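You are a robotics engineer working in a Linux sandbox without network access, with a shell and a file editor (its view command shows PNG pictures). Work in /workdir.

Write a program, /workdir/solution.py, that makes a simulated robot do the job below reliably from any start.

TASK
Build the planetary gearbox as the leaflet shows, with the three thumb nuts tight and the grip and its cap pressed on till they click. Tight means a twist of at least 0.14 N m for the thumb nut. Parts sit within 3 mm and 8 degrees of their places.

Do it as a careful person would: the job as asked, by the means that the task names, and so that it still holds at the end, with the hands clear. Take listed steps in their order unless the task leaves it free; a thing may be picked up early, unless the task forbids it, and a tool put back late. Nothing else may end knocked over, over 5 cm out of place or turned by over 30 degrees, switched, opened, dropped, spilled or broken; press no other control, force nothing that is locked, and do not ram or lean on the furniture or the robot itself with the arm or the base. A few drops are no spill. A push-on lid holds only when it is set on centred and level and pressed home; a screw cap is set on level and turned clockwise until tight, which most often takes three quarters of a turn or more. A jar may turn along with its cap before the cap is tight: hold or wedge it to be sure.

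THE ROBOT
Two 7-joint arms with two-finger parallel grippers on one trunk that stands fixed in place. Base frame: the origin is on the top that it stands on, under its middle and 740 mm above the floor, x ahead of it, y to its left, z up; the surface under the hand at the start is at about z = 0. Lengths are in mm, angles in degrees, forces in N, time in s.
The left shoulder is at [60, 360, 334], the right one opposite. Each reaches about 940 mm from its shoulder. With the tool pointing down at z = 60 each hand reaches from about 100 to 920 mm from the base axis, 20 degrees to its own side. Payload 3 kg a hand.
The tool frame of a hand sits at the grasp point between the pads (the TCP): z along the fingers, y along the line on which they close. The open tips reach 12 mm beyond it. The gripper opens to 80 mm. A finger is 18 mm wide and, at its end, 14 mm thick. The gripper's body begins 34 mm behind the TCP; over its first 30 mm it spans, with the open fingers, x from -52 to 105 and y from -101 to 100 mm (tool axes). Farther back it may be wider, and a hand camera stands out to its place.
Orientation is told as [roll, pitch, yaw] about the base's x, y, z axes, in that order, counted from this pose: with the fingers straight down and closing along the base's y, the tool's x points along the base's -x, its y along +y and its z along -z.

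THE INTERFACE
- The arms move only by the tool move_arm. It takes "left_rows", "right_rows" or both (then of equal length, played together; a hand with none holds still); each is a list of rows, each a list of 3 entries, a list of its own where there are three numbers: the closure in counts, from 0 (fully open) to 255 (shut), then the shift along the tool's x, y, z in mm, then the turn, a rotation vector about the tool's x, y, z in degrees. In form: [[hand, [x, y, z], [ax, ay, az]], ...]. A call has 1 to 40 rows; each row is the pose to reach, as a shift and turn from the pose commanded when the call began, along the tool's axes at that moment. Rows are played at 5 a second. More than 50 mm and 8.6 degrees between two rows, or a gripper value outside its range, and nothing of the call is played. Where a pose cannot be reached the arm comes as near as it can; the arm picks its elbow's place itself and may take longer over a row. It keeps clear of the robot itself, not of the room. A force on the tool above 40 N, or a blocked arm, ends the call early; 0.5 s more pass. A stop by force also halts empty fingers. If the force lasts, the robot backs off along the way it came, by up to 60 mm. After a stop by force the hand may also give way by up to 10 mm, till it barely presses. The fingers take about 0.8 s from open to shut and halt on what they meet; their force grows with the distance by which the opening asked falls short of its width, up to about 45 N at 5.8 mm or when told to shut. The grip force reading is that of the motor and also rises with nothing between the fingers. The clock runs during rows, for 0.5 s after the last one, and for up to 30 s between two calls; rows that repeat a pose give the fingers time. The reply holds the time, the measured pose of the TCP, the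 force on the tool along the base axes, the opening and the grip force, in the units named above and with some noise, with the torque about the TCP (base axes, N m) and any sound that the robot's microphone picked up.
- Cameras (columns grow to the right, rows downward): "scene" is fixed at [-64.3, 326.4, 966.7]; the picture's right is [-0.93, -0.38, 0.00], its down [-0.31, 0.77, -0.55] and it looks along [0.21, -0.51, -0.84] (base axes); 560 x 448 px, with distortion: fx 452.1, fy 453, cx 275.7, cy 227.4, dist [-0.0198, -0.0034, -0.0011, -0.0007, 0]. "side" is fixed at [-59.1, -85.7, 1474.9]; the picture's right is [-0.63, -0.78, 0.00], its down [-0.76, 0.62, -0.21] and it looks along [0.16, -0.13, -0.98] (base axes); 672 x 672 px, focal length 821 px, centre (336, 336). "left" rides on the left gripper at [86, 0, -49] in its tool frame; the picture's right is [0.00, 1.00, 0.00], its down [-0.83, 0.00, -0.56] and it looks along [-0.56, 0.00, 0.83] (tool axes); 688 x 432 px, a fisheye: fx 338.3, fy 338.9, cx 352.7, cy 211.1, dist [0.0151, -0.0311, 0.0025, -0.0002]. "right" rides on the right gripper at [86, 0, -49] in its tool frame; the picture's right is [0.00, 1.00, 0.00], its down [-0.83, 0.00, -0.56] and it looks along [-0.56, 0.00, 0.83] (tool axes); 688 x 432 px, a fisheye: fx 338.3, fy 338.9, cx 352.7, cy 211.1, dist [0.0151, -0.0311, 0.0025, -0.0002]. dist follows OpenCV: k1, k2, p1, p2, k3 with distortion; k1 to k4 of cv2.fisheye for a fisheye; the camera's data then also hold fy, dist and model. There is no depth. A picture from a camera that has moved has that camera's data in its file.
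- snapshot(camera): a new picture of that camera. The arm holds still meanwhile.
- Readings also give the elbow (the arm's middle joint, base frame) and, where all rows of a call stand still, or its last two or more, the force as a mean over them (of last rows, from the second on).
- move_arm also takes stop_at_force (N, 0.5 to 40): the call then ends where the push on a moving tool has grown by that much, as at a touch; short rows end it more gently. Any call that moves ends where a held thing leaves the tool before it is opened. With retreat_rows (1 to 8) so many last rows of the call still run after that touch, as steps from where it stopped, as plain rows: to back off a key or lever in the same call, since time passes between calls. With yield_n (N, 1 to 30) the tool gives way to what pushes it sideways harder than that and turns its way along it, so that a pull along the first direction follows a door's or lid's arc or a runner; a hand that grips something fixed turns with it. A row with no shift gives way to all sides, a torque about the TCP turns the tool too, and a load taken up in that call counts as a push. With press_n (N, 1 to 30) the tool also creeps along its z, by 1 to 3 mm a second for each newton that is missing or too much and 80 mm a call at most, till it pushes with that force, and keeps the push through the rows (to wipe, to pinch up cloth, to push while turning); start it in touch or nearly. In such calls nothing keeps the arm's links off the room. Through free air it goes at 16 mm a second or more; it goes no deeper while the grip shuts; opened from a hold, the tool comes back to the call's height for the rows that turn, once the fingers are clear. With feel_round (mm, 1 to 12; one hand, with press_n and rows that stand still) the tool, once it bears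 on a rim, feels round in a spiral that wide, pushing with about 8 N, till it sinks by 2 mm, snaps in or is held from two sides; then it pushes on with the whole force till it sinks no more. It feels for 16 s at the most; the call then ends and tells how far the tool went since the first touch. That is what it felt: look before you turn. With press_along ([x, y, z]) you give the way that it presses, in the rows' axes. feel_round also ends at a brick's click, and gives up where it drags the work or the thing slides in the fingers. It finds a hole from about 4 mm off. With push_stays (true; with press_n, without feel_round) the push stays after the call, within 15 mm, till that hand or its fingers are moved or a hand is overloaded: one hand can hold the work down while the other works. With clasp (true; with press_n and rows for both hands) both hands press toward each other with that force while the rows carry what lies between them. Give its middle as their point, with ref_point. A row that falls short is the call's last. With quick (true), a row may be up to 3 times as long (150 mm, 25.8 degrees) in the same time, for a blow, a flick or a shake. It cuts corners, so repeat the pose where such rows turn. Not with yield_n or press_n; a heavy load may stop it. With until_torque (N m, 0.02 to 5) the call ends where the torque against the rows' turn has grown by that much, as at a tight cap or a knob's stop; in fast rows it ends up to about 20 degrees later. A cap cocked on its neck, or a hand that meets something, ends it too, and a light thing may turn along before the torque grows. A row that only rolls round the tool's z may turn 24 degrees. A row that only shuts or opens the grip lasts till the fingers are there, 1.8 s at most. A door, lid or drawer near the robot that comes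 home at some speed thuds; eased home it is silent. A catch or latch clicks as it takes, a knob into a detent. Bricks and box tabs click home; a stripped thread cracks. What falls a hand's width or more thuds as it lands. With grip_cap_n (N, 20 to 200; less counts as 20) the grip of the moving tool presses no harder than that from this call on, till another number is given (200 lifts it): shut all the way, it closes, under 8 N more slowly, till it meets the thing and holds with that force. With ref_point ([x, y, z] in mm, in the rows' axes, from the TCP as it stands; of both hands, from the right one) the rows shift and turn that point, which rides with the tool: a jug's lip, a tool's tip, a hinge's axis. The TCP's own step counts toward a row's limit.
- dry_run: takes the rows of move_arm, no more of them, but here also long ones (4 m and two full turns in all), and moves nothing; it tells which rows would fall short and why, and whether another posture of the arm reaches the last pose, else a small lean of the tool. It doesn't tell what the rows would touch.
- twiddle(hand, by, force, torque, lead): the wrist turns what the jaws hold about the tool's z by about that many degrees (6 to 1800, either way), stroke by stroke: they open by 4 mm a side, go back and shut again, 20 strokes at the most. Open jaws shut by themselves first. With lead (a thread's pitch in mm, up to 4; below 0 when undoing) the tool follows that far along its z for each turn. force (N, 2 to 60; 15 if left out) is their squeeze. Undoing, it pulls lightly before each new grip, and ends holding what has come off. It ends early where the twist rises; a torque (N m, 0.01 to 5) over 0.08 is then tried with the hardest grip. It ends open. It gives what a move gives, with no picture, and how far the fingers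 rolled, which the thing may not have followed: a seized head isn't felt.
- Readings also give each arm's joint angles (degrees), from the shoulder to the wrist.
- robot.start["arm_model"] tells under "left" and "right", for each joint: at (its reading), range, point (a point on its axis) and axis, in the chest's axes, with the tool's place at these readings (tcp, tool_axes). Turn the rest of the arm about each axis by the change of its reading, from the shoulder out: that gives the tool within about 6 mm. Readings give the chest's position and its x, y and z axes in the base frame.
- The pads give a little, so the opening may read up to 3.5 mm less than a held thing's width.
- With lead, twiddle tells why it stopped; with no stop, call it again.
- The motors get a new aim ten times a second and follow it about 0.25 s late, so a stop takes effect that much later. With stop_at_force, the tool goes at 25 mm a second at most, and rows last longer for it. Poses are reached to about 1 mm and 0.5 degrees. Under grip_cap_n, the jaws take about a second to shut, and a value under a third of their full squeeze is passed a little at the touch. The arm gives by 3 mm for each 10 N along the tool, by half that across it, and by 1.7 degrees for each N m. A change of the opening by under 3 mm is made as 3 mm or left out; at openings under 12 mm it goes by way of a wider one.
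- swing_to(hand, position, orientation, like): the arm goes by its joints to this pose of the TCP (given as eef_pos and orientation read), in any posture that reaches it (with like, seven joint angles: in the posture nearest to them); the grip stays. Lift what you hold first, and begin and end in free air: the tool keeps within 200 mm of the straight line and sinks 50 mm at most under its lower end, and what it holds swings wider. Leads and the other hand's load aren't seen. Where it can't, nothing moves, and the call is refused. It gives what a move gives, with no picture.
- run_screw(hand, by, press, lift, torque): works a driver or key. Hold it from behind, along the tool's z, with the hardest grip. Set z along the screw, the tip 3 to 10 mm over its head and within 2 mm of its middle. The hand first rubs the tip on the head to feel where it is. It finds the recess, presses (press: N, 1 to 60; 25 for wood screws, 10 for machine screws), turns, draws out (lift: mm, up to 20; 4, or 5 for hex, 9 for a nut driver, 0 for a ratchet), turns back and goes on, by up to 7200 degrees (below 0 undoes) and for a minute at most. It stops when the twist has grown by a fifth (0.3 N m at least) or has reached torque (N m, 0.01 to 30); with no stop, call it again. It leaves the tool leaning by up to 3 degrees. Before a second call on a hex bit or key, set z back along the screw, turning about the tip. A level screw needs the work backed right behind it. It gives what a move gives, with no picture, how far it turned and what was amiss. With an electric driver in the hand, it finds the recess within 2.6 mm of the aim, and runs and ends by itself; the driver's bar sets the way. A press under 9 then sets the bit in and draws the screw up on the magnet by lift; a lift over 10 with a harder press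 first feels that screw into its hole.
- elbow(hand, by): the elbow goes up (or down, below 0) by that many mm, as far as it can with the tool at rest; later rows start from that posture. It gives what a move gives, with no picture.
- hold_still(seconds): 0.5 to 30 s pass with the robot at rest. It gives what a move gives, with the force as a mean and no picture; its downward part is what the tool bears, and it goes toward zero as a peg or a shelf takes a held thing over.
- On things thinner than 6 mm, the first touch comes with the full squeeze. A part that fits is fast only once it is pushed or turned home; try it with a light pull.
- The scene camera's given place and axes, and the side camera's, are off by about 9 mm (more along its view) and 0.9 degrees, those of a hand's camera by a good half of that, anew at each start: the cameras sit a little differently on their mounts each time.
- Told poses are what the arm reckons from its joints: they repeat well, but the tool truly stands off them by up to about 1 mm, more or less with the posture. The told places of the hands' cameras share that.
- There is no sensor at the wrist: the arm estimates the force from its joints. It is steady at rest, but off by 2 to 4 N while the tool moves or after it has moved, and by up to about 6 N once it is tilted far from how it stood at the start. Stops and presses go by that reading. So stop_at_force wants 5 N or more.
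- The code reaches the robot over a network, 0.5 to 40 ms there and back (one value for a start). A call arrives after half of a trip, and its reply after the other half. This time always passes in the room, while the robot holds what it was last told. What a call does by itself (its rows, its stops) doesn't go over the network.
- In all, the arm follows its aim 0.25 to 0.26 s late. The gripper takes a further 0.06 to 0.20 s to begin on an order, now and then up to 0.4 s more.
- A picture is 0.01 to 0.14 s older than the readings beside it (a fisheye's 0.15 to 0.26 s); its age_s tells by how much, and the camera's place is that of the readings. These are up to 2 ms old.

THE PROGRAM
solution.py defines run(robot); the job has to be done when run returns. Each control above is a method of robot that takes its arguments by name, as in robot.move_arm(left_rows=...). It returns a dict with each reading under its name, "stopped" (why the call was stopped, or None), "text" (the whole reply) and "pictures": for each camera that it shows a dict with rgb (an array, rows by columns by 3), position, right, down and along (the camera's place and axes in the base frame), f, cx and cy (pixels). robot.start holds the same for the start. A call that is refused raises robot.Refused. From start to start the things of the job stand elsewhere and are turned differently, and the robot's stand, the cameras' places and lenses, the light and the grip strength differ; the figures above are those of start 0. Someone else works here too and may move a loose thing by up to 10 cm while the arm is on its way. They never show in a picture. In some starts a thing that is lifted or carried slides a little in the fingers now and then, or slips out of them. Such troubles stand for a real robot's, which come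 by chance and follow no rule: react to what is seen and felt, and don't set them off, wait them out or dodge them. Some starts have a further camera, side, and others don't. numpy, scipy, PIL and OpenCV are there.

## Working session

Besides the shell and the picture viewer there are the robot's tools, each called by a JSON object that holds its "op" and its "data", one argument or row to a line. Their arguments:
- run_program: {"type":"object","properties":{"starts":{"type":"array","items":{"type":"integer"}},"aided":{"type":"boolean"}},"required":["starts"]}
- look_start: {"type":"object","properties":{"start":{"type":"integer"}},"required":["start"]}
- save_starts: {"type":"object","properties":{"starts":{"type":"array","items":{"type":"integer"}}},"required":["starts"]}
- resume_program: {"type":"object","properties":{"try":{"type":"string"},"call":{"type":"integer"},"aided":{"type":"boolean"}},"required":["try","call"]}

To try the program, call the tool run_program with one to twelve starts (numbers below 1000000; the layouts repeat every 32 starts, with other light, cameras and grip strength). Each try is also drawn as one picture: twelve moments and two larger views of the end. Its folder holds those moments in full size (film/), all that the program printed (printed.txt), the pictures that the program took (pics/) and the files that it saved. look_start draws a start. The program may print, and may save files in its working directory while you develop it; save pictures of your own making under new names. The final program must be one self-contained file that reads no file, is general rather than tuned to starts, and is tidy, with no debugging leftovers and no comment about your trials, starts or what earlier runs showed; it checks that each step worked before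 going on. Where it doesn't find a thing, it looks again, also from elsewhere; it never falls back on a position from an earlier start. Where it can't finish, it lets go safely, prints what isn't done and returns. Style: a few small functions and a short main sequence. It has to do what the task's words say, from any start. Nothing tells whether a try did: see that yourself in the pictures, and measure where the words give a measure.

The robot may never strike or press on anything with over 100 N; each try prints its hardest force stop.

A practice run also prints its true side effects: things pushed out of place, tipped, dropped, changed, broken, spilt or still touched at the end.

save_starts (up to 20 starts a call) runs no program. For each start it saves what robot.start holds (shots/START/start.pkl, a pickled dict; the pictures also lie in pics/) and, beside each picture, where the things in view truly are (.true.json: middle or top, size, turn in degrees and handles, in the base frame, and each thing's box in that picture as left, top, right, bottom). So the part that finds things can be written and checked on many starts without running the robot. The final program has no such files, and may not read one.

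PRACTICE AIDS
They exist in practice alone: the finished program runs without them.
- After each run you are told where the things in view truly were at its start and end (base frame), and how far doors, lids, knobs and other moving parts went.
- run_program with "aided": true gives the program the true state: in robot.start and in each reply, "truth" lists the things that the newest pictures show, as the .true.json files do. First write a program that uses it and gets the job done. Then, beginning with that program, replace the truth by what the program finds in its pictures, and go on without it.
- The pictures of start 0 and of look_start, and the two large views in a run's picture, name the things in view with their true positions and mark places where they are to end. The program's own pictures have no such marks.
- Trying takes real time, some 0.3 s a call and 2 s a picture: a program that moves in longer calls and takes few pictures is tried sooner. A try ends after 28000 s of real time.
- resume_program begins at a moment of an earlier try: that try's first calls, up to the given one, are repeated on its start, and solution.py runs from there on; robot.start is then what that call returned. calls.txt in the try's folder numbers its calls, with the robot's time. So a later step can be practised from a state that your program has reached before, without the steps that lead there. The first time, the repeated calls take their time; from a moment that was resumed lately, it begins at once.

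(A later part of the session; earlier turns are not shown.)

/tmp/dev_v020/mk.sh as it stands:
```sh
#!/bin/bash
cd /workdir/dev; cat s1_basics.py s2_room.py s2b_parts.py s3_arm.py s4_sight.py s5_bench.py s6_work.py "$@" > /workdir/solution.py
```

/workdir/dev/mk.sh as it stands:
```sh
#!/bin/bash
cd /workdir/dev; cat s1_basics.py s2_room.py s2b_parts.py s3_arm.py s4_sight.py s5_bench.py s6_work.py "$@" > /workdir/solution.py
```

{"op": "run_program", "data": {
  "starts": [215,217,214],
  "aided": true
}}

```text
start 215: the program ran to its end; ended at 624 s after 496 calls; force stops 0; side effects: none; picture: runs/033_start215/film.png
truly, at the start (base frame, mm): skate bearing middle [232.0, -149.0, 19.0], turned -87.0 degrees; skate bearing middle [234.0, -185.0, 19.0], turned -87.0 degrees; skate bearing middle [236.0, -221.0, 19.0], turned -87.0 degrees; skate bearing middle [238.0, -257.0, 19.0], turned -87.0 degrees; sun gear middle [334.0, -269.0, 23.0], turned 57.0 degrees; planet gear middle [425.0, -338.0, 12.0], turned -56.0 degrees; planet gear middle [145.0, -151.0, 12.0], turned -130.0 degrees; planet gear middle [459.0, -170.0, 12.0], turned 49.0 degrees; ring gear middle [166.0, 101.0, 8.0], turned 71.0 degrees; three-armed bridge middle [371.0, 364.0, 13.0], turned 26.0 degrees; thumb nut middle [474.0, 123.0, 7.0], turned -44.0 degrees; thumb nut middle [389.0, 258.0, 7.0], turned -110.0 degrees; thumb nut middle [315.0, 234.0, 7.0], turned 90.0 degrees; hand grip middle [363.0, -128.0, 18.0], turned -161.0 degrees; centre cap middle [293.0, -188.0, 8.0], turned -140.0 degrees; gearbox leaflet middle [624.0, -6.0, 133.0], turned -89.0 degrees
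truly, at the end (base frame, mm): skate bearing middle [370.0, 174.0, 4.0], turned -42.0 degrees; skate bearing middle [234.0, -185.0, 19.0], turned -87.0 degrees; skate bearing middle [236.0, -221.0, 19.0], turned -87.0 degrees; skate bearing middle [238.0, -257.0, 19.0], turned -87.0 degrees; sun gear middle [334.0, -269.0, 23.0], turned 57.0 degrees; planet gear middle [425.0, -338.0, 12.0], turned -56.0 degrees; planet gear middle [145.0, -151.0, 12.0], turned -130.0 degrees; planet gear middle [459.0, -170.0, 12.0], turned 49.0 degrees; ring gear middle [166.0, 101.0, 8.0], turned 71.0 degrees; three-armed bridge middle [420.0, 360.0, 13.0], turned 61.0 degrees; thumb nut middle [474.0, 123.0, 7.0], turned -44.0 degrees; thumb nut middle [389.0, 258.0, 7.0], turned -110.0 degrees; thumb nut middle [315.0, 234.0, 7.0], turned 90.0 degrees; hand grip middle [363.0, -128.0, 18.0], turned -161.0 degrees; centre cap middle [293.0, -188.0, 8.0], turned -140.0 degrees; notebook middle [620.0, 480.0, 7.0], turned -12.0 degrees
#244 bearing 91a | 0
#496 bridge 180a | 76a stopped in row 7 (right hand): the held thing left 180a 76a 0

start 217: the program ran to its end; ended at 473 s after 381 calls; force stops 0; side effects: none; picture: runs/033_start217/film.png
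truly, at the start (base frame, mm): skate bearing middle [252.0, -200.0, 19.0], turned -59.0 degrees; skate bearing middle [270.0, -231.0, 19.0], turned -59.0 degrees; skate bearing middle [288.0, -262.0, 19.0], turned -59.0 degrees; skate bearing middle [307.0, -293.0, 19.0], turned -59.0 degrees; sun gear middle [479.0, -188.0, 23.0], turned -7.0 degrees; planet gear middle [463.0, -55.0, 12.0], turned -109.0 degrees; planet gear middle [186.0, 24.0, 12.0], turned 169.0 degrees; planet gear middle [176.0, -52.0, 12.0], turned -150.0 degrees; ring gear middle [233.0, 179.0, 8.0], turned 126.0 degrees; three-armed bridge middle [467.0, 81.0, 13.0], turned 7.0 degrees; thumb nut middle [501.0, 182.0, 7.0], turned 8.0 degrees; thumb nut middle [212.0, 324.0, 7.0], turned -30.0 degrees; thumb nut middle [431.0, 350.0, 7.0], turned -109.0 degrees; hand grip middle [404.0, -163.0, 18.0], turned -118.0 degrees; centre cap middle [360.0, -368.0, 8.0], turned 92.0 degrees; gearbox leaflet middle [634.0, 0.0, 133.0], turned -90.0 degrees
truly, at the end (base frame, mm): skate bearing middle [466.0, -427.0, 4.0], turned 131.0 degrees; skate bearing middle [270.0, -231.0, 19.0], turned -59.0 degrees; skate bearing middle [288.0, -262.0, 19.0], turned -59.0 degrees; skate bearing middle [307.0, -293.0, 19.0], turned -59.0 degrees; sun gear middle [479.0, -188.0, 23.0], turned -7.0 degrees; planet gear middle [463.0, -55.0, 12.0], turned -109.0 degrees; planet gear middle [186.0, 24.0, 12.0], turned 169.0 degrees; planet gear middle [176.0, -52.0, 12.0], turned -150.0 degrees; ring gear middle [233.0, 179.0, 8.0], turned 126.0 degrees; three-armed bridge middle [397.0, 167.0, 13.0], turned -150.0 degrees; thumb nut middle [501.0, 182.0, 7.0], turned 8.0 degrees; thumb nut middle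 [212.0, 324.0, 7.0], turned -30.0 degrees; thumb nut middle [431.0, 350.0, 7.0], turned -109.0 degrees; hand grip middle [404.0, -163.0, 18.0], turned -118.0 degrees; centre cap middle [360.0, -368.0, 8.0], turned 92.0 degrees; gearbox leaflet middle [634.0, 0.0, 133.0], turned -90.0 degrees
#243 bearing 92a | 0
#381 bridge 180a | 76a 0

start 214: the program ran to its end; ended at 567 s after 464 calls; force stops 0; side effects: none; picture: runs/033_start214/film.png
truly, at the start (base frame, mm): skate bearing middle [353.0, -288.0, 19.0], turned -109.0 degrees; skate bearing middle [341.0, -322.0, 19.0], turned -109.0 degrees; skate bearing middle [330.0, -356.0, 19.0], turned -109.0 degrees; skate bearing middle [318.0, -390.0, 19.0], turned -109.0 degrees; sun gear middle [445.0, -267.0, 23.0], turned 77.0 degrees; planet gear middle [372.0, -480.0, 12.0], turned -166.0 degrees; planet gear middle [202.0, -138.0, 12.0], turned 168.0 degrees; planet gear middle [504.0, -374.0, 12.0], turned -57.0 degrees; ring gear middle [305.0, 127.0, 8.0], turned -87.0 degrees; three-armed bridge middle [464.0, 85.0, 13.0], turned 104.0 degrees; thumb nut middle [122.0, 62.0, 7.0], turned -22.0 degrees; thumb nut middle [323.0, 328.0, 7.0], turned 49.0 degrees; thumb nut middle [505.0, 182.0, 7.0], turned -98.0 degrees; hand grip middle [239.0, -482.0, 18.0], turned -52.0 degrees; centre cap middle [456.0, -52.0, 8.0], turned 139.0 degrees; gearbox leaflet middle [634.0, -100.0, 133.0], turned -90.0 degrees
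truly, at the end (base frame, mm): skate bearing middle [201.0, 2.0, 4.0], turned 56.0 degrees; skate bearing middle [341.0, -322.0, 19.0], turned -109.0 degrees; skate bearing middle [330.0, -356.0, 19.0], turned -109.0 degrees; skate bearing middle [318.0, -390.0, 19.0], turned -109.0 degrees; sun gear middle [445.0, -267.0, 23.0], turned 77.0 degrees; planet gear middle [372.0, -480.0, 12.0], turned -166.0 degrees; planet gear middle [202.0, -138.0, 12.0], turned 168.0 degrees; planet gear middle [504.0, -374.0, 12.0], turned -57.0 degrees; ring gear middle [305.0, 127.0, 8.0], turned -87.0 degrees; three-armed bridge middle [434.0, 105.0, 13.0], turned 64.0 degrees; thumb nut middle [122.0, 62.0, 7.0], turned -22.0 degrees; thumb nut middle [323.0, 328.0, 7.0], turned 49.0 degrees; thumb nut middle [505.0, 182.0, 7.0], turned -98.0 degrees; hand grip middle [239.0, -482.0, 18.0], turned -52.0 degrees; centre cap middle [456.0, -52.0, 8.0], turned 139.0 degrees; gearbox leaflet middle [634.0, -100.0, 133.0], turned -90.0 degrees
#245 bearing 90a | 0
#464 bridge 14a 180a | 76a 0
```

```bash
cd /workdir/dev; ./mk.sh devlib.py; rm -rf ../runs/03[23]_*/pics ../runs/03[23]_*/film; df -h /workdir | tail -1
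```

```text
/dev/vda        252G  3.0G   79G   4% /
```

{"op": "run_program", "data": {
  "starts": [208,215,216,220,221,222,223,192,197,199,202,195],
  "aided": true
}}

```text
start 208: the program ran to its end; ended at 2999 s after 1881 calls; force stops 0; side effects: gearbox dome is still touched; picture: runs/034_start208/film.png
truly, at the start (base frame, mm): skate bearing middle [251.0, -343.0, 19.0], turned -89.0 degrees; skate bearing middle [252.0, -379.0, 19.0], turned -89.0 degrees; skate bearing middle [252.0, -415.0, 19.0], turned -89.0 degrees; skate bearing middle [253.0, -451.0, 19.0], turned -89.0 degrees; sun gear middle [387.0, -490.0, 23.0], turned 58.0 degrees; planet gear middle [455.0, -392.0, 12.0], turned 59.0 degrees; planet gear middle [474.0, -487.0, 12.0], turned 156.0 degrees; planet gear middle [193.0, -208.0, 12.0], turned 53.0 degrees; ring gear middle [184.0, -59.0, 8.0], turned 17.0 degrees; three-armed bridge middle [385.0, 9.0, 13.0], turned -124.0 degrees; thumb nut middle [289.0, 168.0, 7.0], turned -35.0 degrees; thumb nut middle [156.0, 146.0, 7.0], turned 149.0 degrees; thumb nut middle [374.0, 187.0, 7.0], turned -143.0 degrees; hand grip middle [54.0, -510.0, 18.0], turned -113.0 degrees; centre cap middle [172.0, -368.0, 8.0], turned 114.0 degrees; gearbox leaflet middle [630.0, -234.0, 133.0], turned -89.0 degrees
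truly, at the end (base frame, mm): skate bearing middle [340.0, -200.0, 18.0], turned -13.0 degrees; skate bearing middle [319.0, -163.0, 18.0], turned -12.0 degrees; skate bearing middle [382.0, -200.0, 18.0], turned -77.0 degrees; skate bearing middle [319.0, -236.0, 18.0], turned -57.0 degrees; sun gear middle [340.0, -200.0, 36.0], turned 150.0 degrees; planet gear middle [382.0, -200.0, 26.0], turned 31.0 degrees; planet gear middle [319.0, -236.0, 26.0], turned 148.0 degrees; planet gear middle [319.0, -163.0, 26.0], turned 90.0 degrees; ring gear middle [340.0, -199.0, 20.0], turned 60.0 degrees; three-armed bridge middle [351.0, -200.0, 34.0], turned -90.0 degrees; thumb nut middle [319.0, -164.0, 54.0], turned -88.0 degrees; thumb nut middle [319.0, -236.0, 54.0], turned -15.0 degrees; thumb nut middle [382.0, -200.0, 54.0], turned -155.0 degrees; hand grip middle [340.0, -200.0, 65.0], turned 60.0 degrees; centre cap middle [418.0, 360.0, 647.0], turned -81.0 degrees
#338 Trying again, since the planet gear is not between the fingers.
#776 Trying again, since the picture does not show the table.
#1234 Trying again, since no cap is to be seen.
#1669 Trying again, since no cap is to be seen.
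#1801 CRASH

start 215: the program ran to its end; ended at 1161 s after 628 calls; force stops 0; side effects: none; picture: runs/034_start215/film.png
truly, at the start (base frame, mm): skate bearing middle [232.0, -149.0, 19.0], turned -87.0 degrees; skate bearing middle [234.0, -185.0, 19.0], turned -87.0 degrees; skate bearing middle [236.0, -221.0, 19.0], turned -87.0 degrees; skate bearing middle [238.0, -257.0, 19.0], turned -87.0 degrees; sun gear middle [334.0, -269.0, 23.0], turned 57.0 degrees; planet gear middle [425.0, -338.0, 12.0], turned -56.0 degrees; planet gear middle [145.0, -151.0, 12.0], turned -130.0 degrees; planet gear middle [459.0, -170.0, 12.0], turned 49.0 degrees; ring gear middle [166.0, 101.0, 8.0], turned 71.0 degrees; three-armed bridge middle [371.0, 364.0, 13.0], turned 26.0 degrees; thumb nut middle [474.0, 123.0, 7.0], turned -44.0 degrees; thumb nut middle [389.0, 258.0, 7.0], turned -110.0 degrees; thumb nut middle [315.0, 234.0, 7.0], turned 90.0 degrees; hand grip middle [363.0, -128.0, 18.0], turned -161.0 degrees; centre cap middle [293.0, -188.0, 8.0], turned -140.0 degrees; gearbox leaflet middle [624.0, -6.0, 133.0], turned -89.0 degrees
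truly, at the end (base frame, mm): skate bearing middle [340.0, 0.0, 18.0], turned -72.0 degrees; skate bearing middle [382.0, 0.0, 18.0], turned -57.0 degrees; skate bearing middle [319.0, 36.0, 18.0], turned -55.0 degrees; skate bearing middle [319.0, -36.0, 18.0], turned -55.0 degrees; sun gear middle [340.0, 0.0, 36.0], turned 60.0 degrees; planet gear middle [319.0, -36.0, 26.0], turned -91.0 degrees; planet gear middle [382.0, 0.0, 26.0], turned -59.0 degrees; planet gear middle [319.0, 36.0, 26.0], turned 60.0 degrees; ring gear middle [340.0, 1.0, 20.0], turned -180.0 degrees; three-armed bridge middle [335.0, 9.0, 34.0], turned 30.0 degrees; thumb nut middle [319.0, 36.0, 54.0], turned -71.0 degrees; thumb nut middle [382.0, 0.0, 54.0], turned -111.0 degrees; thumb nut middle [319.0, -36.0, 54.0], turned 76.0 degrees; hand grip middle [340.0, 0.0, 65.0], turned -151.0 degrees; centre cap middle [340.0, 0.0, 83.0], turned -125.0 degrees
#414 Trying again, since the thumb nut is not between the fingers.
#626 built

start 216: the program ran to its end; ended at 2065 s after 1579 calls; force stops 0; side effects: gearbox bearing on the floor; picture: runs/034_start216/film.png
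truly, at the start (base frame, mm): skate bearing middle [117.0, -157.0, 19.0], turned -58.0 degrees; skate bearing middle [137.0, -187.0, 19.0], turned -58.0 degrees; skate bearing middle [156.0, -218.0, 19.0], turned -58.0 degrees; skate bearing middle [175.0, -248.0, 19.0], turned -58.0 degrees; sun gear middle [159.0, -73.0, 23.0], turned -105.0 degrees; planet gear middle [483.0, -11.0, 12.0], turned -175.0 degrees; planet gear middle [344.0, -121.0, 12.0], turned -105.0 degrees; planet gear middle [538.0, -378.0, 12.0], turned 95.0 degrees; ring gear middle [240.0, 240.0, 8.0], turned 121.0 degrees; three-armed bridge middle [436.0, 103.0, 13.0], turned 86.0 degrees; thumb nut middle [551.0, 326.0, 7.0], turned 24.0 degrees; thumb nut middle [397.0, 354.0, 7.0], turned 131.0 degrees; thumb nut middle [431.0, 205.0, 7.0], turned 162.0 degrees; hand grip middle [479.0, -280.0, 18.0], turned 41.0 degrees; centre cap middle [343.0, -220.0, 8.0], turned 98.0 degrees; gearbox leaflet middle [631.0, 7.0, 133.0], turned -87.0 degrees
truly, at the end (base frame, mm): skate bearing middle [-256.0, 253.0, -729.0], turned 160.0 degrees; skate bearing middle [340.0, 0.0, 18.0], turned -28.0 degrees; skate bearing middle [319.0, 36.0, 18.0], turned -15.0 degrees; skate bearing middle [382.0, 0.0, 18.0], turned 11.0 degrees; sun gear middle [159.0, -73.0, 23.0], turned -105.0 degrees; planet gear middle [483.0, -11.0, 12.0], turned -175.0 degrees; planet gear middle [344.0, -121.0, 12.0], turned -105.0 degrees; planet gear middle [538.0, -378.0, 12.0], turned 95.0 degrees; ring gear middle [240.0, 240.0, 8.0], turned 121.0 degrees; three-armed bridge middle [436.0, 103.0, 13.0], turned 86.0 degrees; thumb nut middle [551.0, 326.0, 7.0], turned 24.0 degrees; thumb nut middle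 [397.0, 354.0, 7.0], turned 131.0 degrees; thumb nut middle [431.0, 205.0, 7.0], turned 162.0 degrees; hand grip middle [479.0, -280.0, 18.0], turned 41.0 degrees; centre cap middle [343.0, -220.0, 8.0], turned 98.0 degrees
#137 Trying again, since stopped (left hand): the held thing left the tool; the commanded pose is now the measured 
#781 Trying again, since the bearing has tipped in the fingers.
#818 Trying again, since the bearing is not between the fingers.
#1359 Trying again, since no bearing is to be seen.
#1565 Trying again, since no hand can take the bearing.
#1565 Trying again, since no hand can take the bearing.
#1565 Trying again, since no hand can take the bearing.
#1565 Trying again, since no hand can take the bearing.
#1565 Trying again, since no hand can take the bearing.
#1565 Trying again, since no hand can take the bearing.
#1565 Trying again, since no hand can take the bearing.
#1565 Trying again, since no hand can take the bearing.
#1565 Trying again, since no hand can take the bearing.
#1565 Trying again, since no hand can take the bearing.
#1565 Trying again, since no hand can take the bearing.
#1565 Trying again, since no hand can take the bearing.
#1565 Trying again, since no hand can take the bearing.
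#1565 Trying again, since no hand can take the bearing.
#1565 Trying again, since no hand can take the bearing.
#1565 Stopped, since the bearing could not be brought to its place. Built 3

start 220: the program ran to its end; ended at 1191 s after 639 calls; force stops 0; side effects: none; picture: runs/034_start220/film.png
truly, at the start (base frame, mm): skate bearing middle [342.0, -125.0, 19.0], turned -115.0 degrees; skate bearing middle [327.0, -158.0, 19.0], turned -115.0 degrees; skate bearing middle [312.0, -190.0, 19.0], turned -115.0 degrees; skate bearing middle [297.0, -223.0, 19.0], turned -115.0 degrees; sun gear middle [469.0, -131.0, 23.0], turned -131.0 degrees; planet gear middle [223.0, -184.0, 12.0], turned 4.0 degrees; planet gear middle [99.0, -76.0, 12.0], turned -116.0 degrees; planet gear middle [305.0, -395.0, 12.0], turned -80.0 degrees; ring gear middle [189.0, 181.0, 8.0], turned 58.0 degrees; three-armed bridge middle [386.0, 147.0, 13.0], turned -108.0 degrees; thumb nut middle [335.0, 384.0, 7.0], turned -123.0 degrees; thumb nut middle [375.0, 325.0, 7.0], turned -137.0 degrees; thumb nut middle [441.0, -10.0, 7.0], turned 36.0 degrees; hand grip middle [209.0, -85.0, 18.0], turned 31.0 degrees; centre cap middle [436.0, -279.0, 8.0], turned 68.0 degrees; gearbox leaflet middle [627.0, 26.0, 133.0], turned -87.0 degrees
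truly, at the end (base frame, mm): skate bearing middle [340.0, 0.0, 18.0], turned -100.0 degrees; skate bearing middle [382.0, 0.0, 18.0], turned -74.0 degrees; skate bearing middle [319.0, 36.0, 18.0], turned -115.0 degrees; skate bearing middle [319.0, -36.0, 18.0], turned -115.0 degrees; sun gear middle [340.0, 0.0, 36.0], turned -150.0 degrees; planet gear middle [382.0, 0.0, 26.0], turned 60.0 degrees; planet gear middle [319.0, -37.0, 26.0], turned -30.0 degrees; planet gear middle [319.0, 36.0, 26.0], turned -58.0 degrees; ring gear middle [340.0, -1.0, 20.0], turned 20.0 degrees; three-armed bridge middle [351.0, 0.0, 34.0], turned -90.0 degrees; thumb nut middle [319.0, 36.0, 54.0], turned -120.0 degrees; thumb nut middle [382.0, 0.0, 54.0], turned -145.0 degrees; thumb nut middle [319.0, -36.0, 54.0], turned 77.0 degrees; hand grip middle [340.0, 0.0, 65.0], turned 90.0 degrees; centre cap middle [340.0, 0.0, 83.0], turned 82.0 degrees
#498 Trying again, since the thumb nut is not between the fingers.
#636 built

start 221: the program ran to its end; ended at 1364 s after 793 calls; force stops 0; side effects: none; picture: runs/034_start221/film.png
truly, at the start (base frame, mm): skate bearing middle [300.0, -113.0, 19.0], turned -85.0 degrees; skate bearing middle [303.0, -149.0, 19.0], turned -85.0 degrees; skate bearing middle [306.0, -185.0, 19.0], turned -85.0 degrees; skate bearing middle [309.0, -221.0, 19.0], turned -85.0 degrees; sun gear middle [187.0, -33.0, 23.0], turned 5.0 degrees; planet gear middle [433.0, -256.0, 12.0], turned 162.0 degrees; planet gear middle [98.0, -227.0, 12.0], turned -48.0 degrees; planet gear middle [94.0, -51.0, 12.0], turned -50.0 degrees; ring gear middle [261.0, 281.0, 8.0], turned 174.0 degrees; three-armed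 bridge middle [444.0, 154.0, 13.0], turned 125.0 degrees; thumb nut middle [221.0, 71.0, 7.0], turned -52.0 degrees; thumb nut middle [364.0, 484.0, 7.0], turned 49.0 degrees; thumb nut middle [336.0, 119.0, 7.0], turned 17.0 degrees; hand grip middle [347.0, -345.0, 18.0], turned 144.0 degrees; centre cap middle [408.0, -110.0, 8.0], turned 22.0 degrees; gearbox leaflet middle [631.0, 17.0, 133.0], turned -89.0 degrees
truly, at the end (base frame, mm): skate bearing middle [340.0, 0.0, 18.0], turned -96.0 degrees; skate bearing middle [382.0, 0.0, 18.0], turned -61.0 degrees; skate bearing middle [319.0, 36.0, 18.0], turned -78.0 degrees; skate bearing middle [319.0, -36.0, 18.0], turned -80.0 degrees; sun gear middle [340.0, 0.0, 36.0], turned 2.0 degrees; planet gear middle [382.0, 0.0, 26.0], turned -153.0 degrees; planet gear middle [319.0, -36.0, 26.0], turned -63.0 degrees; planet gear middle [319.0, 36.0, 26.0], turned -60.0 degrees; ring gear middle [340.0, 0.0, 20.0], turned 150.0 degrees; three-armed bridge middle [335.0, -9.0, 34.0], turned 150.0 degrees; thumb nut middle [382.0, 0.0, 54.0], turned -117.0 degrees; thumb nut middle [319.0, -36.0, 54.0], turned -37.0 degrees; thumb nut middle [319.0, 36.0, 54.0], turned 34.0 degrees; hand grip middle [340.0, 0.0, 65.0], turned 151.0 degrees; centre cap middle [340.0, 0.0, 83.0], turned 112.0 degrees
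#348 Trying again, since stopped (left hand): the held thing left the tool; the commanded pose is now the measured 
#730 Trying again, since the cap does not go into its place.
#791 built

start 222: the program ran to its end; ended at 1212 s after 639 calls; force stops 0; side effects: none; picture: runs/034_start222/film.png
truly, at the start (base frame, mm): skate bearing middle [190.0, -138.0, 19.0], turned -78.0 degrees; skate bearing middle [197.0, -173.0, 19.0], turned -78.0 degrees; skate bearing middle [205.0, -208.0, 19.0], turned -78.0 degrees; skate bearing middle [212.0, -243.0, 19.0], turned -78.0 degrees; sun gear middle [230.0, -322.0, 23.0], turned 27.0 degrees; planet gear middle [400.0, -253.0, 12.0], turned -76.0 degrees; planet gear middle [432.0, -405.0, 12.0], turned -64.0 degrees; planet gear middle [296.0, -559.0, 12.0], turned -11.0 degrees; ring gear middle [315.0, 133.0, 8.0], turned -173.0 degrees; three-armed bridge middle [479.0, 162.0, 13.0], turned 18.0 degrees; thumb nut middle [251.0, 289.0, 7.0], turned 165.0 degrees; thumb nut middle [277.0, 15.0, 7.0], turned 151.0 degrees; thumb nut middle [131.0, 238.0, 7.0], turned -74.0 degrees; hand grip middle [433.0, -330.0, 18.0], turned -13.0 degrees; centre cap middle [330.0, -375.0, 8.0], turned 95.0 degrees; gearbox leaflet middle [646.0, -123.0, 133.0], turned -90.0 degrees
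truly, at the end (base frame, mm): skate bearing middle [340.0, -100.0, 18.0], turned -62.0 degrees; skate bearing middle [382.0, -100.0, 18.0], turned -57.0 degrees; skate bearing middle [319.0, -64.0, 18.0], turned -51.0 degrees; skate bearing middle [319.0, -136.0, 18.0], turned -48.0 degrees; sun gear middle [341.0, -100.0, 36.0], turned 120.0 degrees; planet gear middle [382.0, -100.0, 26.0], turned -31.0 degrees; planet gear middle [319.0, -64.0, 26.0], turned 61.0 degrees; planet gear middle [319.0, -136.0, 26.0], turned 60.0 degrees; ring gear middle [339.0, -101.0, 20.0], turned -180.0 degrees; three-armed bridge middle [335.0, -91.0, 34.0], turned 30.0 degrees; thumb nut middle [319.0, -64.0, 54.0], turned 124.0 degrees; thumb nut middle [382.0, -100.0, 54.0], turned 137.0 degrees; thumb nut middle [319.0, -136.0, 54.0], turned -56.0 degrees; hand grip middle [341.0, -100.0, 65.0], turned 59.0 degrees; centre cap middle [341.0, -100.0, 83.0], turned 110.0 degrees
#636 built

start 223: the program ran to its end; ended at 1408 s after 783 calls; force stops 0; side effects: none; picture: runs/034_start223/film.png
truly, at the start (base frame, mm): skate bearing middle [219.0, -217.0, 19.0], turned -92.0 degrees; skate bearing middle [218.0, -253.0, 19.0], turned -92.0 degrees; skate bearing middle [217.0, -289.0, 19.0], turned -92.0 degrees; skate bearing middle [215.0, -325.0, 19.0], turned -92.0 degrees; sun gear middle [314.0, -159.0, 23.0], turned -161.0 degrees; planet gear middle [117.0, -107.0, 12.0], turned -107.0 degrees; planet gear middle [300.0, -254.0, 12.0], turned 117.0 degrees; planet gear middle [275.0, -436.0, 12.0], turned -38.0 degrees; ring gear middle [252.0, 179.0, 8.0], turned 71.0 degrees; three-armed bridge middle [311.0, 439.0,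 13.0], turned -7.0 degrees; thumb nut middle [276.0, 313.0, 7.0], turned 51.0 degrees; thumb nut middle [119.0, 239.0, 7.0], turned 123.0 degrees; thumb nut middle [453.0, 235.0, 7.0], turned -100.0 degrees; hand grip middle [433.0, -39.0, 18.0], turned 89.0 degrees; centre cap middle [18.0, -256.0, 8.0], turned 120.0 degrees; gearbox leaflet middle [582.0, 6.0, 133.0], turned -91.0 degrees
truly, at the end (base frame, mm): skate bearing middle [290.0, -50.0, 18.0], turned -61.0 degrees; skate bearing middle [332.0, -50.0, 18.0], turned -9.0 degrees; skate bearing middle [269.0, -14.0, 18.0], turned -32.0 degrees; skate bearing middle [269.0, -86.0, 18.0], turned -16.0 degrees; sun gear middle [290.0, -50.0, 36.0], turned -150.0 degrees; planet gear middle [332.0, -50.0, 26.0], turned -29.0 degrees; planet gear middle [269.0, -13.0, 26.0], turned 120.0 degrees; planet gear middle [269.0, -86.0, 26.0], turned -91.0 degrees; ring gear middle [289.0, -49.0, 20.0], turned 160.0 degrees; three-armed bridge middle [301.0, -50.0, 34.0], turned -90.0 degrees; thumb nut middle [269.0, -14.0, 54.0], turned 24.0 degrees; thumb nut middle [269.0, -86.0, 54.0], turned 126.0 degrees; thumb nut middle [332.0, -50.0, 54.0], turned -115.0 degrees; hand grip middle [290.0, -50.0, 65.0], turned 150.0 degrees; centre cap middle [290.0, -50.0, 83.0], turned 64.0 degrees
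#778 built

start 192: the program ran to its end; ended at 1078 s after 762 calls; force stops 0; side effects: none; picture: runs/034_start192/film.png
truly, at the start (base frame, mm): skate bearing middle [340.0, -405.0, 19.0], turned -126.0 degrees; skate bearing middle [319.0, -434.0, 19.0], turned -126.0 degrees; skate bearing middle [298.0, -463.0, 19.0], turned -126.0 degrees; skate bearing middle [277.0, -493.0, 19.0], turned -126.0 degrees; sun gear middle [433.0, -442.0, 23.0], turned -86.0 degrees; planet gear middle [158.0, -186.0, 12.0], turned -99.0 degrees; planet gear middle [128.0, -560.0, 12.0], turned 65.0 degrees; planet gear middle [468.0, -115.0, 12.0], turned -98.0 degrees; ring gear middle [284.0, -42.0, 8.0], turned -90.0 degrees; three-armed bridge middle [464.0, 55.0, 13.0], turned 149.0 degrees; thumb nut middle [211.0, 238.0, 7.0], turned -95.0 degrees; thumb nut middle [104.0, -109.0, 7.0], turned 113.0 degrees; thumb nut middle [141.0, 5.0, 7.0], turned 150.0 degrees; hand grip middle [445.0, -580.0, 18.0], turned -3.0 degrees; centre cap middle [484.0, -221.0, 8.0], turned -61.0 degrees; gearbox leaflet middle [641.0, -93.0, 133.0], turned -91.0 degrees
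truly, at the end (base frame, mm): skate bearing middle [370.0, 194.0, 4.0], turned 48.0 degrees; skate bearing middle [319.0, -434.0, 19.0], turned -126.0 degrees; skate bearing middle [298.0, -463.0, 19.0], turned -126.0 degrees; skate bearing middle [277.0, -493.0, 19.0], turned -126.0 degrees; sun gear middle [433.0, -442.0, 23.0], turned -86.0 degrees; planet gear middle [158.0, -186.0, 12.0], turned -99.0 degrees; planet gear middle [128.0, -560.0, 12.0], turned 65.0 degrees; planet gear middle [468.0, -115.0, 12.0], turned -98.0 degrees; ring gear middle [284.0, -42.0, 8.0], turned -90.0 degrees; three-armed bridge middle [464.0, 55.0, 13.0], turned 149.0 degrees; thumb nut middle [211.0, 238.0, 7.0], turned -95.0 degrees; thumb nut middle [104.0, -109.0, 7.0], turned 113.0 degrees; thumb nut middle [141.0, 5.0, 7.0], turned 150.0 degrees; hand grip middle [445.0, -580.0, 18.0], turned -3.0 degrees; centre cap middle [484.0, -221.0, 8.0], turned -61.0 degrees
#298 Trying again, since the bearing is not between the fingers.
#753 Stopped, since the bearing could not be brought to its place. Built 0

start 197: the program ran to its end; ended at 1364 s after 767 calls; force stops 0; side effects: none; picture: runs/034_start197/film.png
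truly, at the start (base frame, mm): skate bearing middle [247.0, -32.0, 19.0], turned -65.0 degrees; skate bearing middle [263.0, -64.0, 19.0], turned -65.0 degrees; skate bearing middle [278.0, -97.0, 19.0], turned -65.0 degrees; skate bearing middle [293.0, -129.0, 19.0], turned -65.0 degrees; sun gear middle [110.0, 10.0, 23.0], turned -10.0 degrees; planet gear middle [156.0, -264.0, 12.0], turned -115.0 degrees; planet gear middle [56.0, -94.0, 12.0], turned 108.0 degrees; planet gear middle [429.0, -192.0, 12.0], turned 77.0 degrees; ring gear middle [319.0, 349.0, 8.0], turned -133.0 degrees; three-armed bridge middle [394.0, -31.0, 13.0], turned 103.0 degrees; thumb nut middle [205.0, 523.0, 7.0], turned 86.0 degrees; thumb nut middle [203.0, 150.0, 7.0], turned -172.0 degrees; thumb nut middle [120.0, 88.0, 7.0], turned -158.0 degrees; hand grip middle [244.0, 53.0, 18.0], turned -39.0 degrees; centre cap middle [312.0, -312.0, 8.0], turned -110.0 degrees; gearbox leaflet middle [627.0, 126.0, 133.0], turned -94.0 degrees
truly, at the end (base frame, mm): skate bearing middle [382.0, 100.0, 18.0], turned -33.0 degrees; skate bearing middle [319.0, 136.0, 18.0], turned -50.0 degrees; skate bearing middle [340.0, 100.0, 18.0], turned -65.0 degrees; skate bearing middle [319.0, 64.0, 18.0], turned -72.0 degrees; sun gear middle [340.0, 100.0, 36.0], turned 31.0 degrees; planet gear middle [319.0, 64.0, 26.0], turned -180.0 degrees; planet gear middle [319.0, 136.0, 26.0], turned -90.0 degrees; planet gear middle [382.0, 100.0, 26.0], turned 29.0 degrees; ring gear middle [340.0, 100.0, 20.0], turned -150.0 degrees; three-armed bridge middle [335.0, 91.0, 34.0], turned 150.0 degrees; thumb nut middle [319.0, 64.0, 54.0], turned 3.0 degrees; thumb nut middle [382.0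, 100.0, 54.0], turned 158.0 degrees; thumb nut middle [319.0, 136.0, 54.0], turned -175.0 degrees; hand grip middle [340.0, 100.0, 65.0], turned -60.0 degrees; centre cap middle [340.0, 100.0, 83.0], turned -95.0 degrees
#311 Trying again, since the planet gear is not between the fingers.
#764 built

start 199: the program ran to its end; ended at 1229 s after 682 calls; force stops 0; side effects: none; picture: runs/034_start199/film.png
truly, at the start (base frame, mm): skate bearing middle [177.0, -68.0, 19.0], turned -74.0 degrees; skate bearing middle [187.0, -102.0, 19.0], turned -74.0 degrees; skate bearing middle [197.0, -137.0, 19.0], turned -74.0 degrees; skate bearing middle [207.0, -171.0, 19.0], turned -74.0 degrees; sun gear middle [218.0, 12.0, 23.0], turned -122.0 degrees; planet gear middle [353.0, -108.0, 12.0], turned 178.0 degrees; planet gear middle [453.0, -236.0, 12.0], turned 147.0 degrees; planet gear middle [352.0, -23.0, 12.0], turned -136.0 degrees; ring gear middle [213.0, 345.0, 8.0], turned -14.0 degrees; three-armed bridge middle [430.0, 225.0, 13.0], turned -16.0 degrees; thumb nut middle [57.0, 467.0, 7.0], turned 18.0 degrees; thumb nut middle [434.0, 522.0, 7.0], turned -180.0 degrees; thumb nut middle [425.0, 423.0, 7.0], turned -86.0 degrees; hand grip middle [264.0, -277.0, 18.0], turned -165.0 degrees; centre cap middle [276.0, -157.0, 8.0], turned 80.0 degrees; printed pot middle [660.0, -320.0, 35.0], turned -90.0 degrees
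truly, at the end (base frame, mm): skate bearing middle [382.0, 100.0, 18.0], turned -29.0 degrees; skate bearing middle [319.0, 136.0, 18.0], turned -44.0 degrees; skate bearing middle [340.0, 100.0, 18.0], turned -58.0 degrees; skate bearing middle [319.0, 64.0, 18.0], turned -82.0 degrees; sun gear middle [340.0, 100.0, 36.0], turned -120.0 degrees; planet gear middle [319.0, 136.0, 26.0], turned 180.0 degrees; planet gear middle [319.0, 64.0, 26.0], turned 88.0 degrees; planet gear middle [382.0, 100.0, 26.0], turned -89.0 degrees; ring gear middle [340.0, 101.0, 20.0], turned 40.0 degrees; three-armed bridge middle [335.0, 109.0, 34.0], turned 30.0 degrees; thumb nut middle [319.0, 64.0, 54.0], turned -88.0 degrees; thumb nut middle [319.0, 136.0, 54.0], turned 125.0 degrees; thumb nut middle [382.0, 100.0, 54.0], turned -130.0 degrees; hand grip middle [340.0, 100.0, 65.0], turned -120.0 degrees; centre cap middle [340.0, 100.0, 83.0], turned 110.0 degrees
#357 Trying again, since the ring gear has tipped in the fingers.
#680 built

start 202: the program ran to its end; ended at 1268 s after 703 calls; force stops 0; side effects: none; picture: runs/034_start202/film.png
truly, at the start (base frame, mm): skate bearing middle [258.0, -61.0, 19.0], turned -102.0 degrees; skate bearing middle [250.0, -96.0, 19.0], turned -102.0 degrees; skate bearing middle [243.0, -132.0, 19.0], turned -102.0 degrees; skate bearing middle [235.0, -167.0, 19.0], turned -102.0 degrees; sun gear middle [344.0, -106.0, 23.0], turned 59.0 degrees; planet gear middle [424.0, -283.0, 12.0], turned -24.0 degrees; planet gear middle [497.0, -237.0, 12.0], turned -87.0 degrees; planet gear middle [127.0, -65.0, 12.0], turned 128.0 degrees; ring gear middle [312.0, 388.0, 8.0], turned 118.0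 degrees; three-armed bridge middle [456.0, -55.0, 13.0], turned -125.0 degrees; thumb nut middle [509.0, 382.0, 7.0], turned -24.0 degrees; thumb nut middle [296.0, 212.0, 7.0], turned -67.0 degrees; thumb nut middle [466.0, 245.0, 7.0], turned -158.0 degrees; hand grip middle [213.0, -278.0, 18.0], turned -130.0 degrees; centre cap middle [328.0, 5.0, 8.0], turned -106.0 degrees; gearbox leaflet middle [639.0, 102.0, 133.0], turned -92.0 degrees
truly, at the end (base frame, mm): skate bearing middle [340.0, 100.0, 18.0], turned -103.0 degrees; skate bearing middle [382.0, 100.0, 18.0], turned -119.0 degrees; skate bearing middle [319.0, 137.0, 18.0], turned -75.0 degrees; skate bearing middle [319.0, 64.0, 18.0], turned -124.0 degrees; sun gear middle [340.0, 100.0, 36.0], turned 60.0 degrees; planet gear middle [382.0, 100.0, 26.0], turned 31.0 degrees; planet gear middle [319.0, 137.0, 26.0], turned -90.0 degrees; planet gear middle [319.0, 64.0, 26.0], turned -150.0 degrees; ring gear middle [341.0, 100.0, 20.0], turned 150.0 degrees; three-armed bridge middle [351.0, 100.0, 34.0], turned -90.0 degrees; thumb nut middle [319.0, 136.0, 54.0], turned -53.0 degrees; thumb nut middle [319.0, 64.0, 54.0], turned -81.0 degrees; thumb nut middle [382.0, 100.0, 54.0], turned 180.0 degrees; hand grip middle [340.0, 100.0, 65.0], turned -60.0 degrees; centre cap middle [340.0, 100.0, 83.0], turned -86.0 degrees
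#377 Trying again, since the ring gear has tipped in the fingers.
#700 built

start 195: the program ran to its end; ended at 1225 s after 647 calls; force stops 0; side effects: none; picture: runs/034_start195/film.png
truly, at the start (base frame, mm): skate bearing middle [326.0, -234.0, 19.0], turned -101.0 degrees; skate bearing middle [319.0, -270.0, 19.0], turned -101.0 degrees; skate bearing middle [312.0, -305.0, 19.0], turned -101.0 degrees; skate bearing middle [305.0, -340.0, 19.0], turned -101.0 degrees; sun gear middle [270.0, 138.0, 23.0], turned -96.0 degrees; planet gear middle [231.0, 16.0, 12.0], turned 62.0 degrees; planet gear middle [206.0, -248.0, 12.0], turned 109.0 degrees; planet gear middle [451.0, -72.0, 12.0], turned 68.0 degrees; ring gear middle [276.0, 321.0, 8.0], turned 169.0 degrees; three-armed bridge middle [463.0, 61.0, 13.0], turned -179.0 degrees; thumb nut middle [14.0, 208.0, 7.0], turned -10.0 degrees; thumb nut middle [497.0, 135.0, 7.0], turned -9.0 degrees; thumb nut middle [430.0, 406.0, 7.0], turned -123.0 degrees; hand grip middle [468.0, -226.0, 18.0], turned 148.0 degrees; centre cap middle [302.0, -159.0, 8.0], turned 2.0 degrees; gearbox leaflet middle [639.0, 12.0, 133.0], turned -92.0 degrees
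truly, at the end (base frame, mm): skate bearing middle [340.0, 0.0, 18.0], turned -86.0 degrees; skate bearing middle [382.0, 0.0, 18.0], turned -75.0 degrees; skate bearing middle [319.0, 37.0, 18.0], turned -78.0 degrees; skate bearing middle [319.0, -36.0, 18.0], turned -102.0 degrees; sun gear middle [340.0, 0.0, 36.0], turned -93.0 degrees; planet gear middle [320.0, 37.0, 26.0], turned 154.0 degrees; planet gear middle [319.0, -36.0, 26.0], turned 121.0 degrees; planet gear middle [382.0, 0.0, 26.0], turned 31.0 degrees; ring gear middle [340.0, 0.0, 20.0], turned 150.0 degrees; three-armed bridge middle [335.0, -9.0, 34.0], turned 150.0 degrees; thumb nut middle [319.0, -36.0, 54.0], turned 52.0 degrees; thumb nut middle [382.0, 0.0, 54.0], turned 7.0 degrees; thumb nut middle [319.0, 36.0, 54.0], turned 179.0 degrees; hand grip middle [340.0, 0.0, 65.0], turned -152.0 degrees; centre cap middle [340.0, 0.0, 83.0], turned 12.0 degrees
#644 built
```

```bash
cd /workdir; grep "PLAN\|EXAMINE\|PRINT\|right mount\|left mount" runs/034_start192/out.txt | cut -c1-170 | head -24; echo; grep -n "" runs/034_start216/out.txt | grep -B22 -A2 -m1 "PRINT Trying" | grep -v "fit\|picture" | cut -c1-200
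```

```text
right mount [ 1.5  -3.28  1.67 -0.19  0.38 -0.46] base [ 340.64 -199.41   -1.78    0.      0.      0.2 ]
left mount [-1.54 -0.4   0.63  0.01 -0.44  0.4 ] base [ 340.09 -199.78   -0.39    0.      0.      0.13]
PLAN bearing [ 339.83 -406.3    15.  ] 0.73 right cost 2.4 lean 15 open 34 suits False
EXAMINE bearing [346.12 148.44   2.33] tilt 3 score 0.95 low -1.7 TRUE [('skate bearing', [346.0, 148.0, 4.0], 0)]
PLAN bearing [346.24 148.58  -1.16] 0.95 right cost 0.5 lean 0 open 34 suits False
EXAMINE bearing [369.89 195.9    1.87] tilt 3 score 0.96 low -2.1 TRUE [('skate bearing', [370.0, 195.0, 4.0], 0)]
PLAN bearing [369.97 196.04  -1.63] 0.96 right cost 0.6 lean -0 open 34 suits False
EXAMINE bearing [370.17 195.76   2.06] tilt 3 score 0.98 low -1.9 TRUE [('skate bearing', [370.0, 195.0, 4.0], 0)]
PLAN bearing [370.26 195.89  -1.44] 0.98 right cost 0.6 lean -0 open 34 suits False
EXAMINE bearing [369.04 194.7    1.86] tilt 3 score 0.94 low -2.2 TRUE [('skate bearing', [369.0, 194.0, 4.0], 0)]
PLAN bearing [369.15 194.82  -1.64] 0.94 right cost 0.5 lean -0 open 34 suits False
PRINT Trying again, since the bearing is not between the fingers.
EXAMINE bearing [316.53 162.23   2.21] tilt 3 score 0.94 low -1.8 TRUE [('skate bearing', [316.0, 162.0, 4.0], 0)]
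PLAN bearing [316.61 162.36  -1.29] 0.94 right cost 0.6 lean 0 open 34 suits False
EXAMINE bearing [370.21 195.55   2.08] tilt 3 score 0.95 low -2.0 TRUE [('skate bearing', [370.0, 195.0, 4.0], 0)]
PLAN bearing [370.32 195.68  -1.42] 0.95 right cost 0.5 lean 0 open 34 suits False
EXAMINE bearing [369.88 195.15   2.1 ] tilt 3 score 0.94 low -1.9 TRUE [('skate bearing', [370.0, 194.0, 4.0], 0)]
PLAN bearing [369.98 195.29  -1.39] 0.94 right cost 0.5 lean -0 open 34 suits False
EXAMINE bearing [369.83 196.01   1.87] tilt 3 score 0.95 low -2.1 TRUE [('skate bearing', [370.0, 195.0, 4.0], 0)]
PLAN bearing [369.93 196.13  -1.62] 0.95 right cost 0.5 lean 0 open 34 suits False
EXAMINE bearing [369.72 195.46   2.08] tilt 3 score 0.96 low -2.0 TRUE [('skate bearing', [370.0, 195.0, 4.0], 0)]
PLAN bearing [369.84 195.59  -1.41] 0.96 right cost 0.5 lean 0 open 34 suits False
EXAMINE bearing [370.18 195.82   2.1 ] tilt 3 score 0.95 low -1.9 TRUE [('skate bearing', [370.0, 195.0, 4.0], 0)]
PLAN bearing [370.29 195.95  -1.4 ] 0.95 right cost 0.5 lean 0 open 34 suits False

85:planet gear [482.31 -11.5    0.  ] 0.95 274
86:planet gear [ 344.27 -120.82    0.  ] 0.94 293
87:planet gear [ 536.23 -377.55    0.  ] 0.92 339
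88:CHECKPOINT 117 seat 0 bearing
89:PLAN bearing [ 118.04 -155.75   15.  ] 0.92 left cost 3.8 lean 0 open 34 suits True
90:#118 l move_ grip t132.4 [421.6, 359.9, 657.0] [-0.1, 0.0, -0.3] F [0.1, 0.0, 0.4] Mz -0.07 w 34.3 
91:#119 r swing approach t134.4 [421.1, -360.1, 657.5] [0.0, 0.0, 0.0] F [1.4, 1.0, 0.0] Mz 0.06 w 79.9 
92:#120 l swing approach t136.4 [464.3, -1.6, 382.6] [0.0, 0.1, -44.9] F [-0.2, 0.2, 0.1] Mz 0.05 w 34.3 
93:#121 l swing approach t138.3 [117.9, -156.2, 93.5] [0.2, -0.1, -89.8] F [1.2, 0.2, 1.4] Mz -0.09 w 34.3 
95:#126 l move_ pick_up t142.0 [118.0, -156.9, 39.9] [0.1, 0.0, -89.8] F [0.1, -0.1, 0.1] Mz 0.07 w 34.3 
96:#127 l move_ pick_up stop_at_force=10 t143.6 [117.8, -156.8, 23.6] [0.1, -0.1, -89.8] F [0.7, -0.2, 0.6] Mz 0.07 w 34.3 
99:#130 l move_ grip t146.3 [117.8, -156.8, 23.6] [0.1, -0.1, -89.8] F [0.7, -0.1, 0.6] Mz 0.08 w 20.8 
102:#133 l move_ pick_up t148.2 [117.6, -156.7, 30.5] [0.1, -0.1, -89.8] F [-0.6, 0.0, -0.3] Mz -0.2 w 20.8 
103:#134 l move_ retreat t149.8 [118.1, -156.7, 93.6] [0.1, -0.1, -89.7] F [-0.7, -0.9, 0.3] Mz -0.18 w 20.8 
104:#135 l swing insert t151.2 [194.7, -93.8, 110.3] [0.1, 0.1, -79.5] F [1.5, 0.3, -0.5] Mz -0.13 w 20.8 
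105:#136 l swing insert t152.1 [230.7, -82.2, 120.5] [0.0, 0.0, -74.6] F [0.8, 0.8, -0.8] Mz -0.09 w 20.8 
106:#137 l swing insert t153.4 [334.7, -4.7, 85.7] [-0.4, 0.2, -60.5] F [0.7, -0.4, -0.5] Mz 0.0 w 0.0 {'stopped': 'stopped (left hand): the held thing left the tool; the commanded pose is now the mea
107:PRINT Trying again, since stopped (left hand): the held thing left the tool; the commanded pose is now the measured one.
108:#138 l swing close_ups t155.2 [341.5, -1.3, 96.9] [0.0, -0.1, -60.0] F [0.3, -0.6, -0.3] Mz -0.13 w 0.0 {'heard': 'thud'}
```

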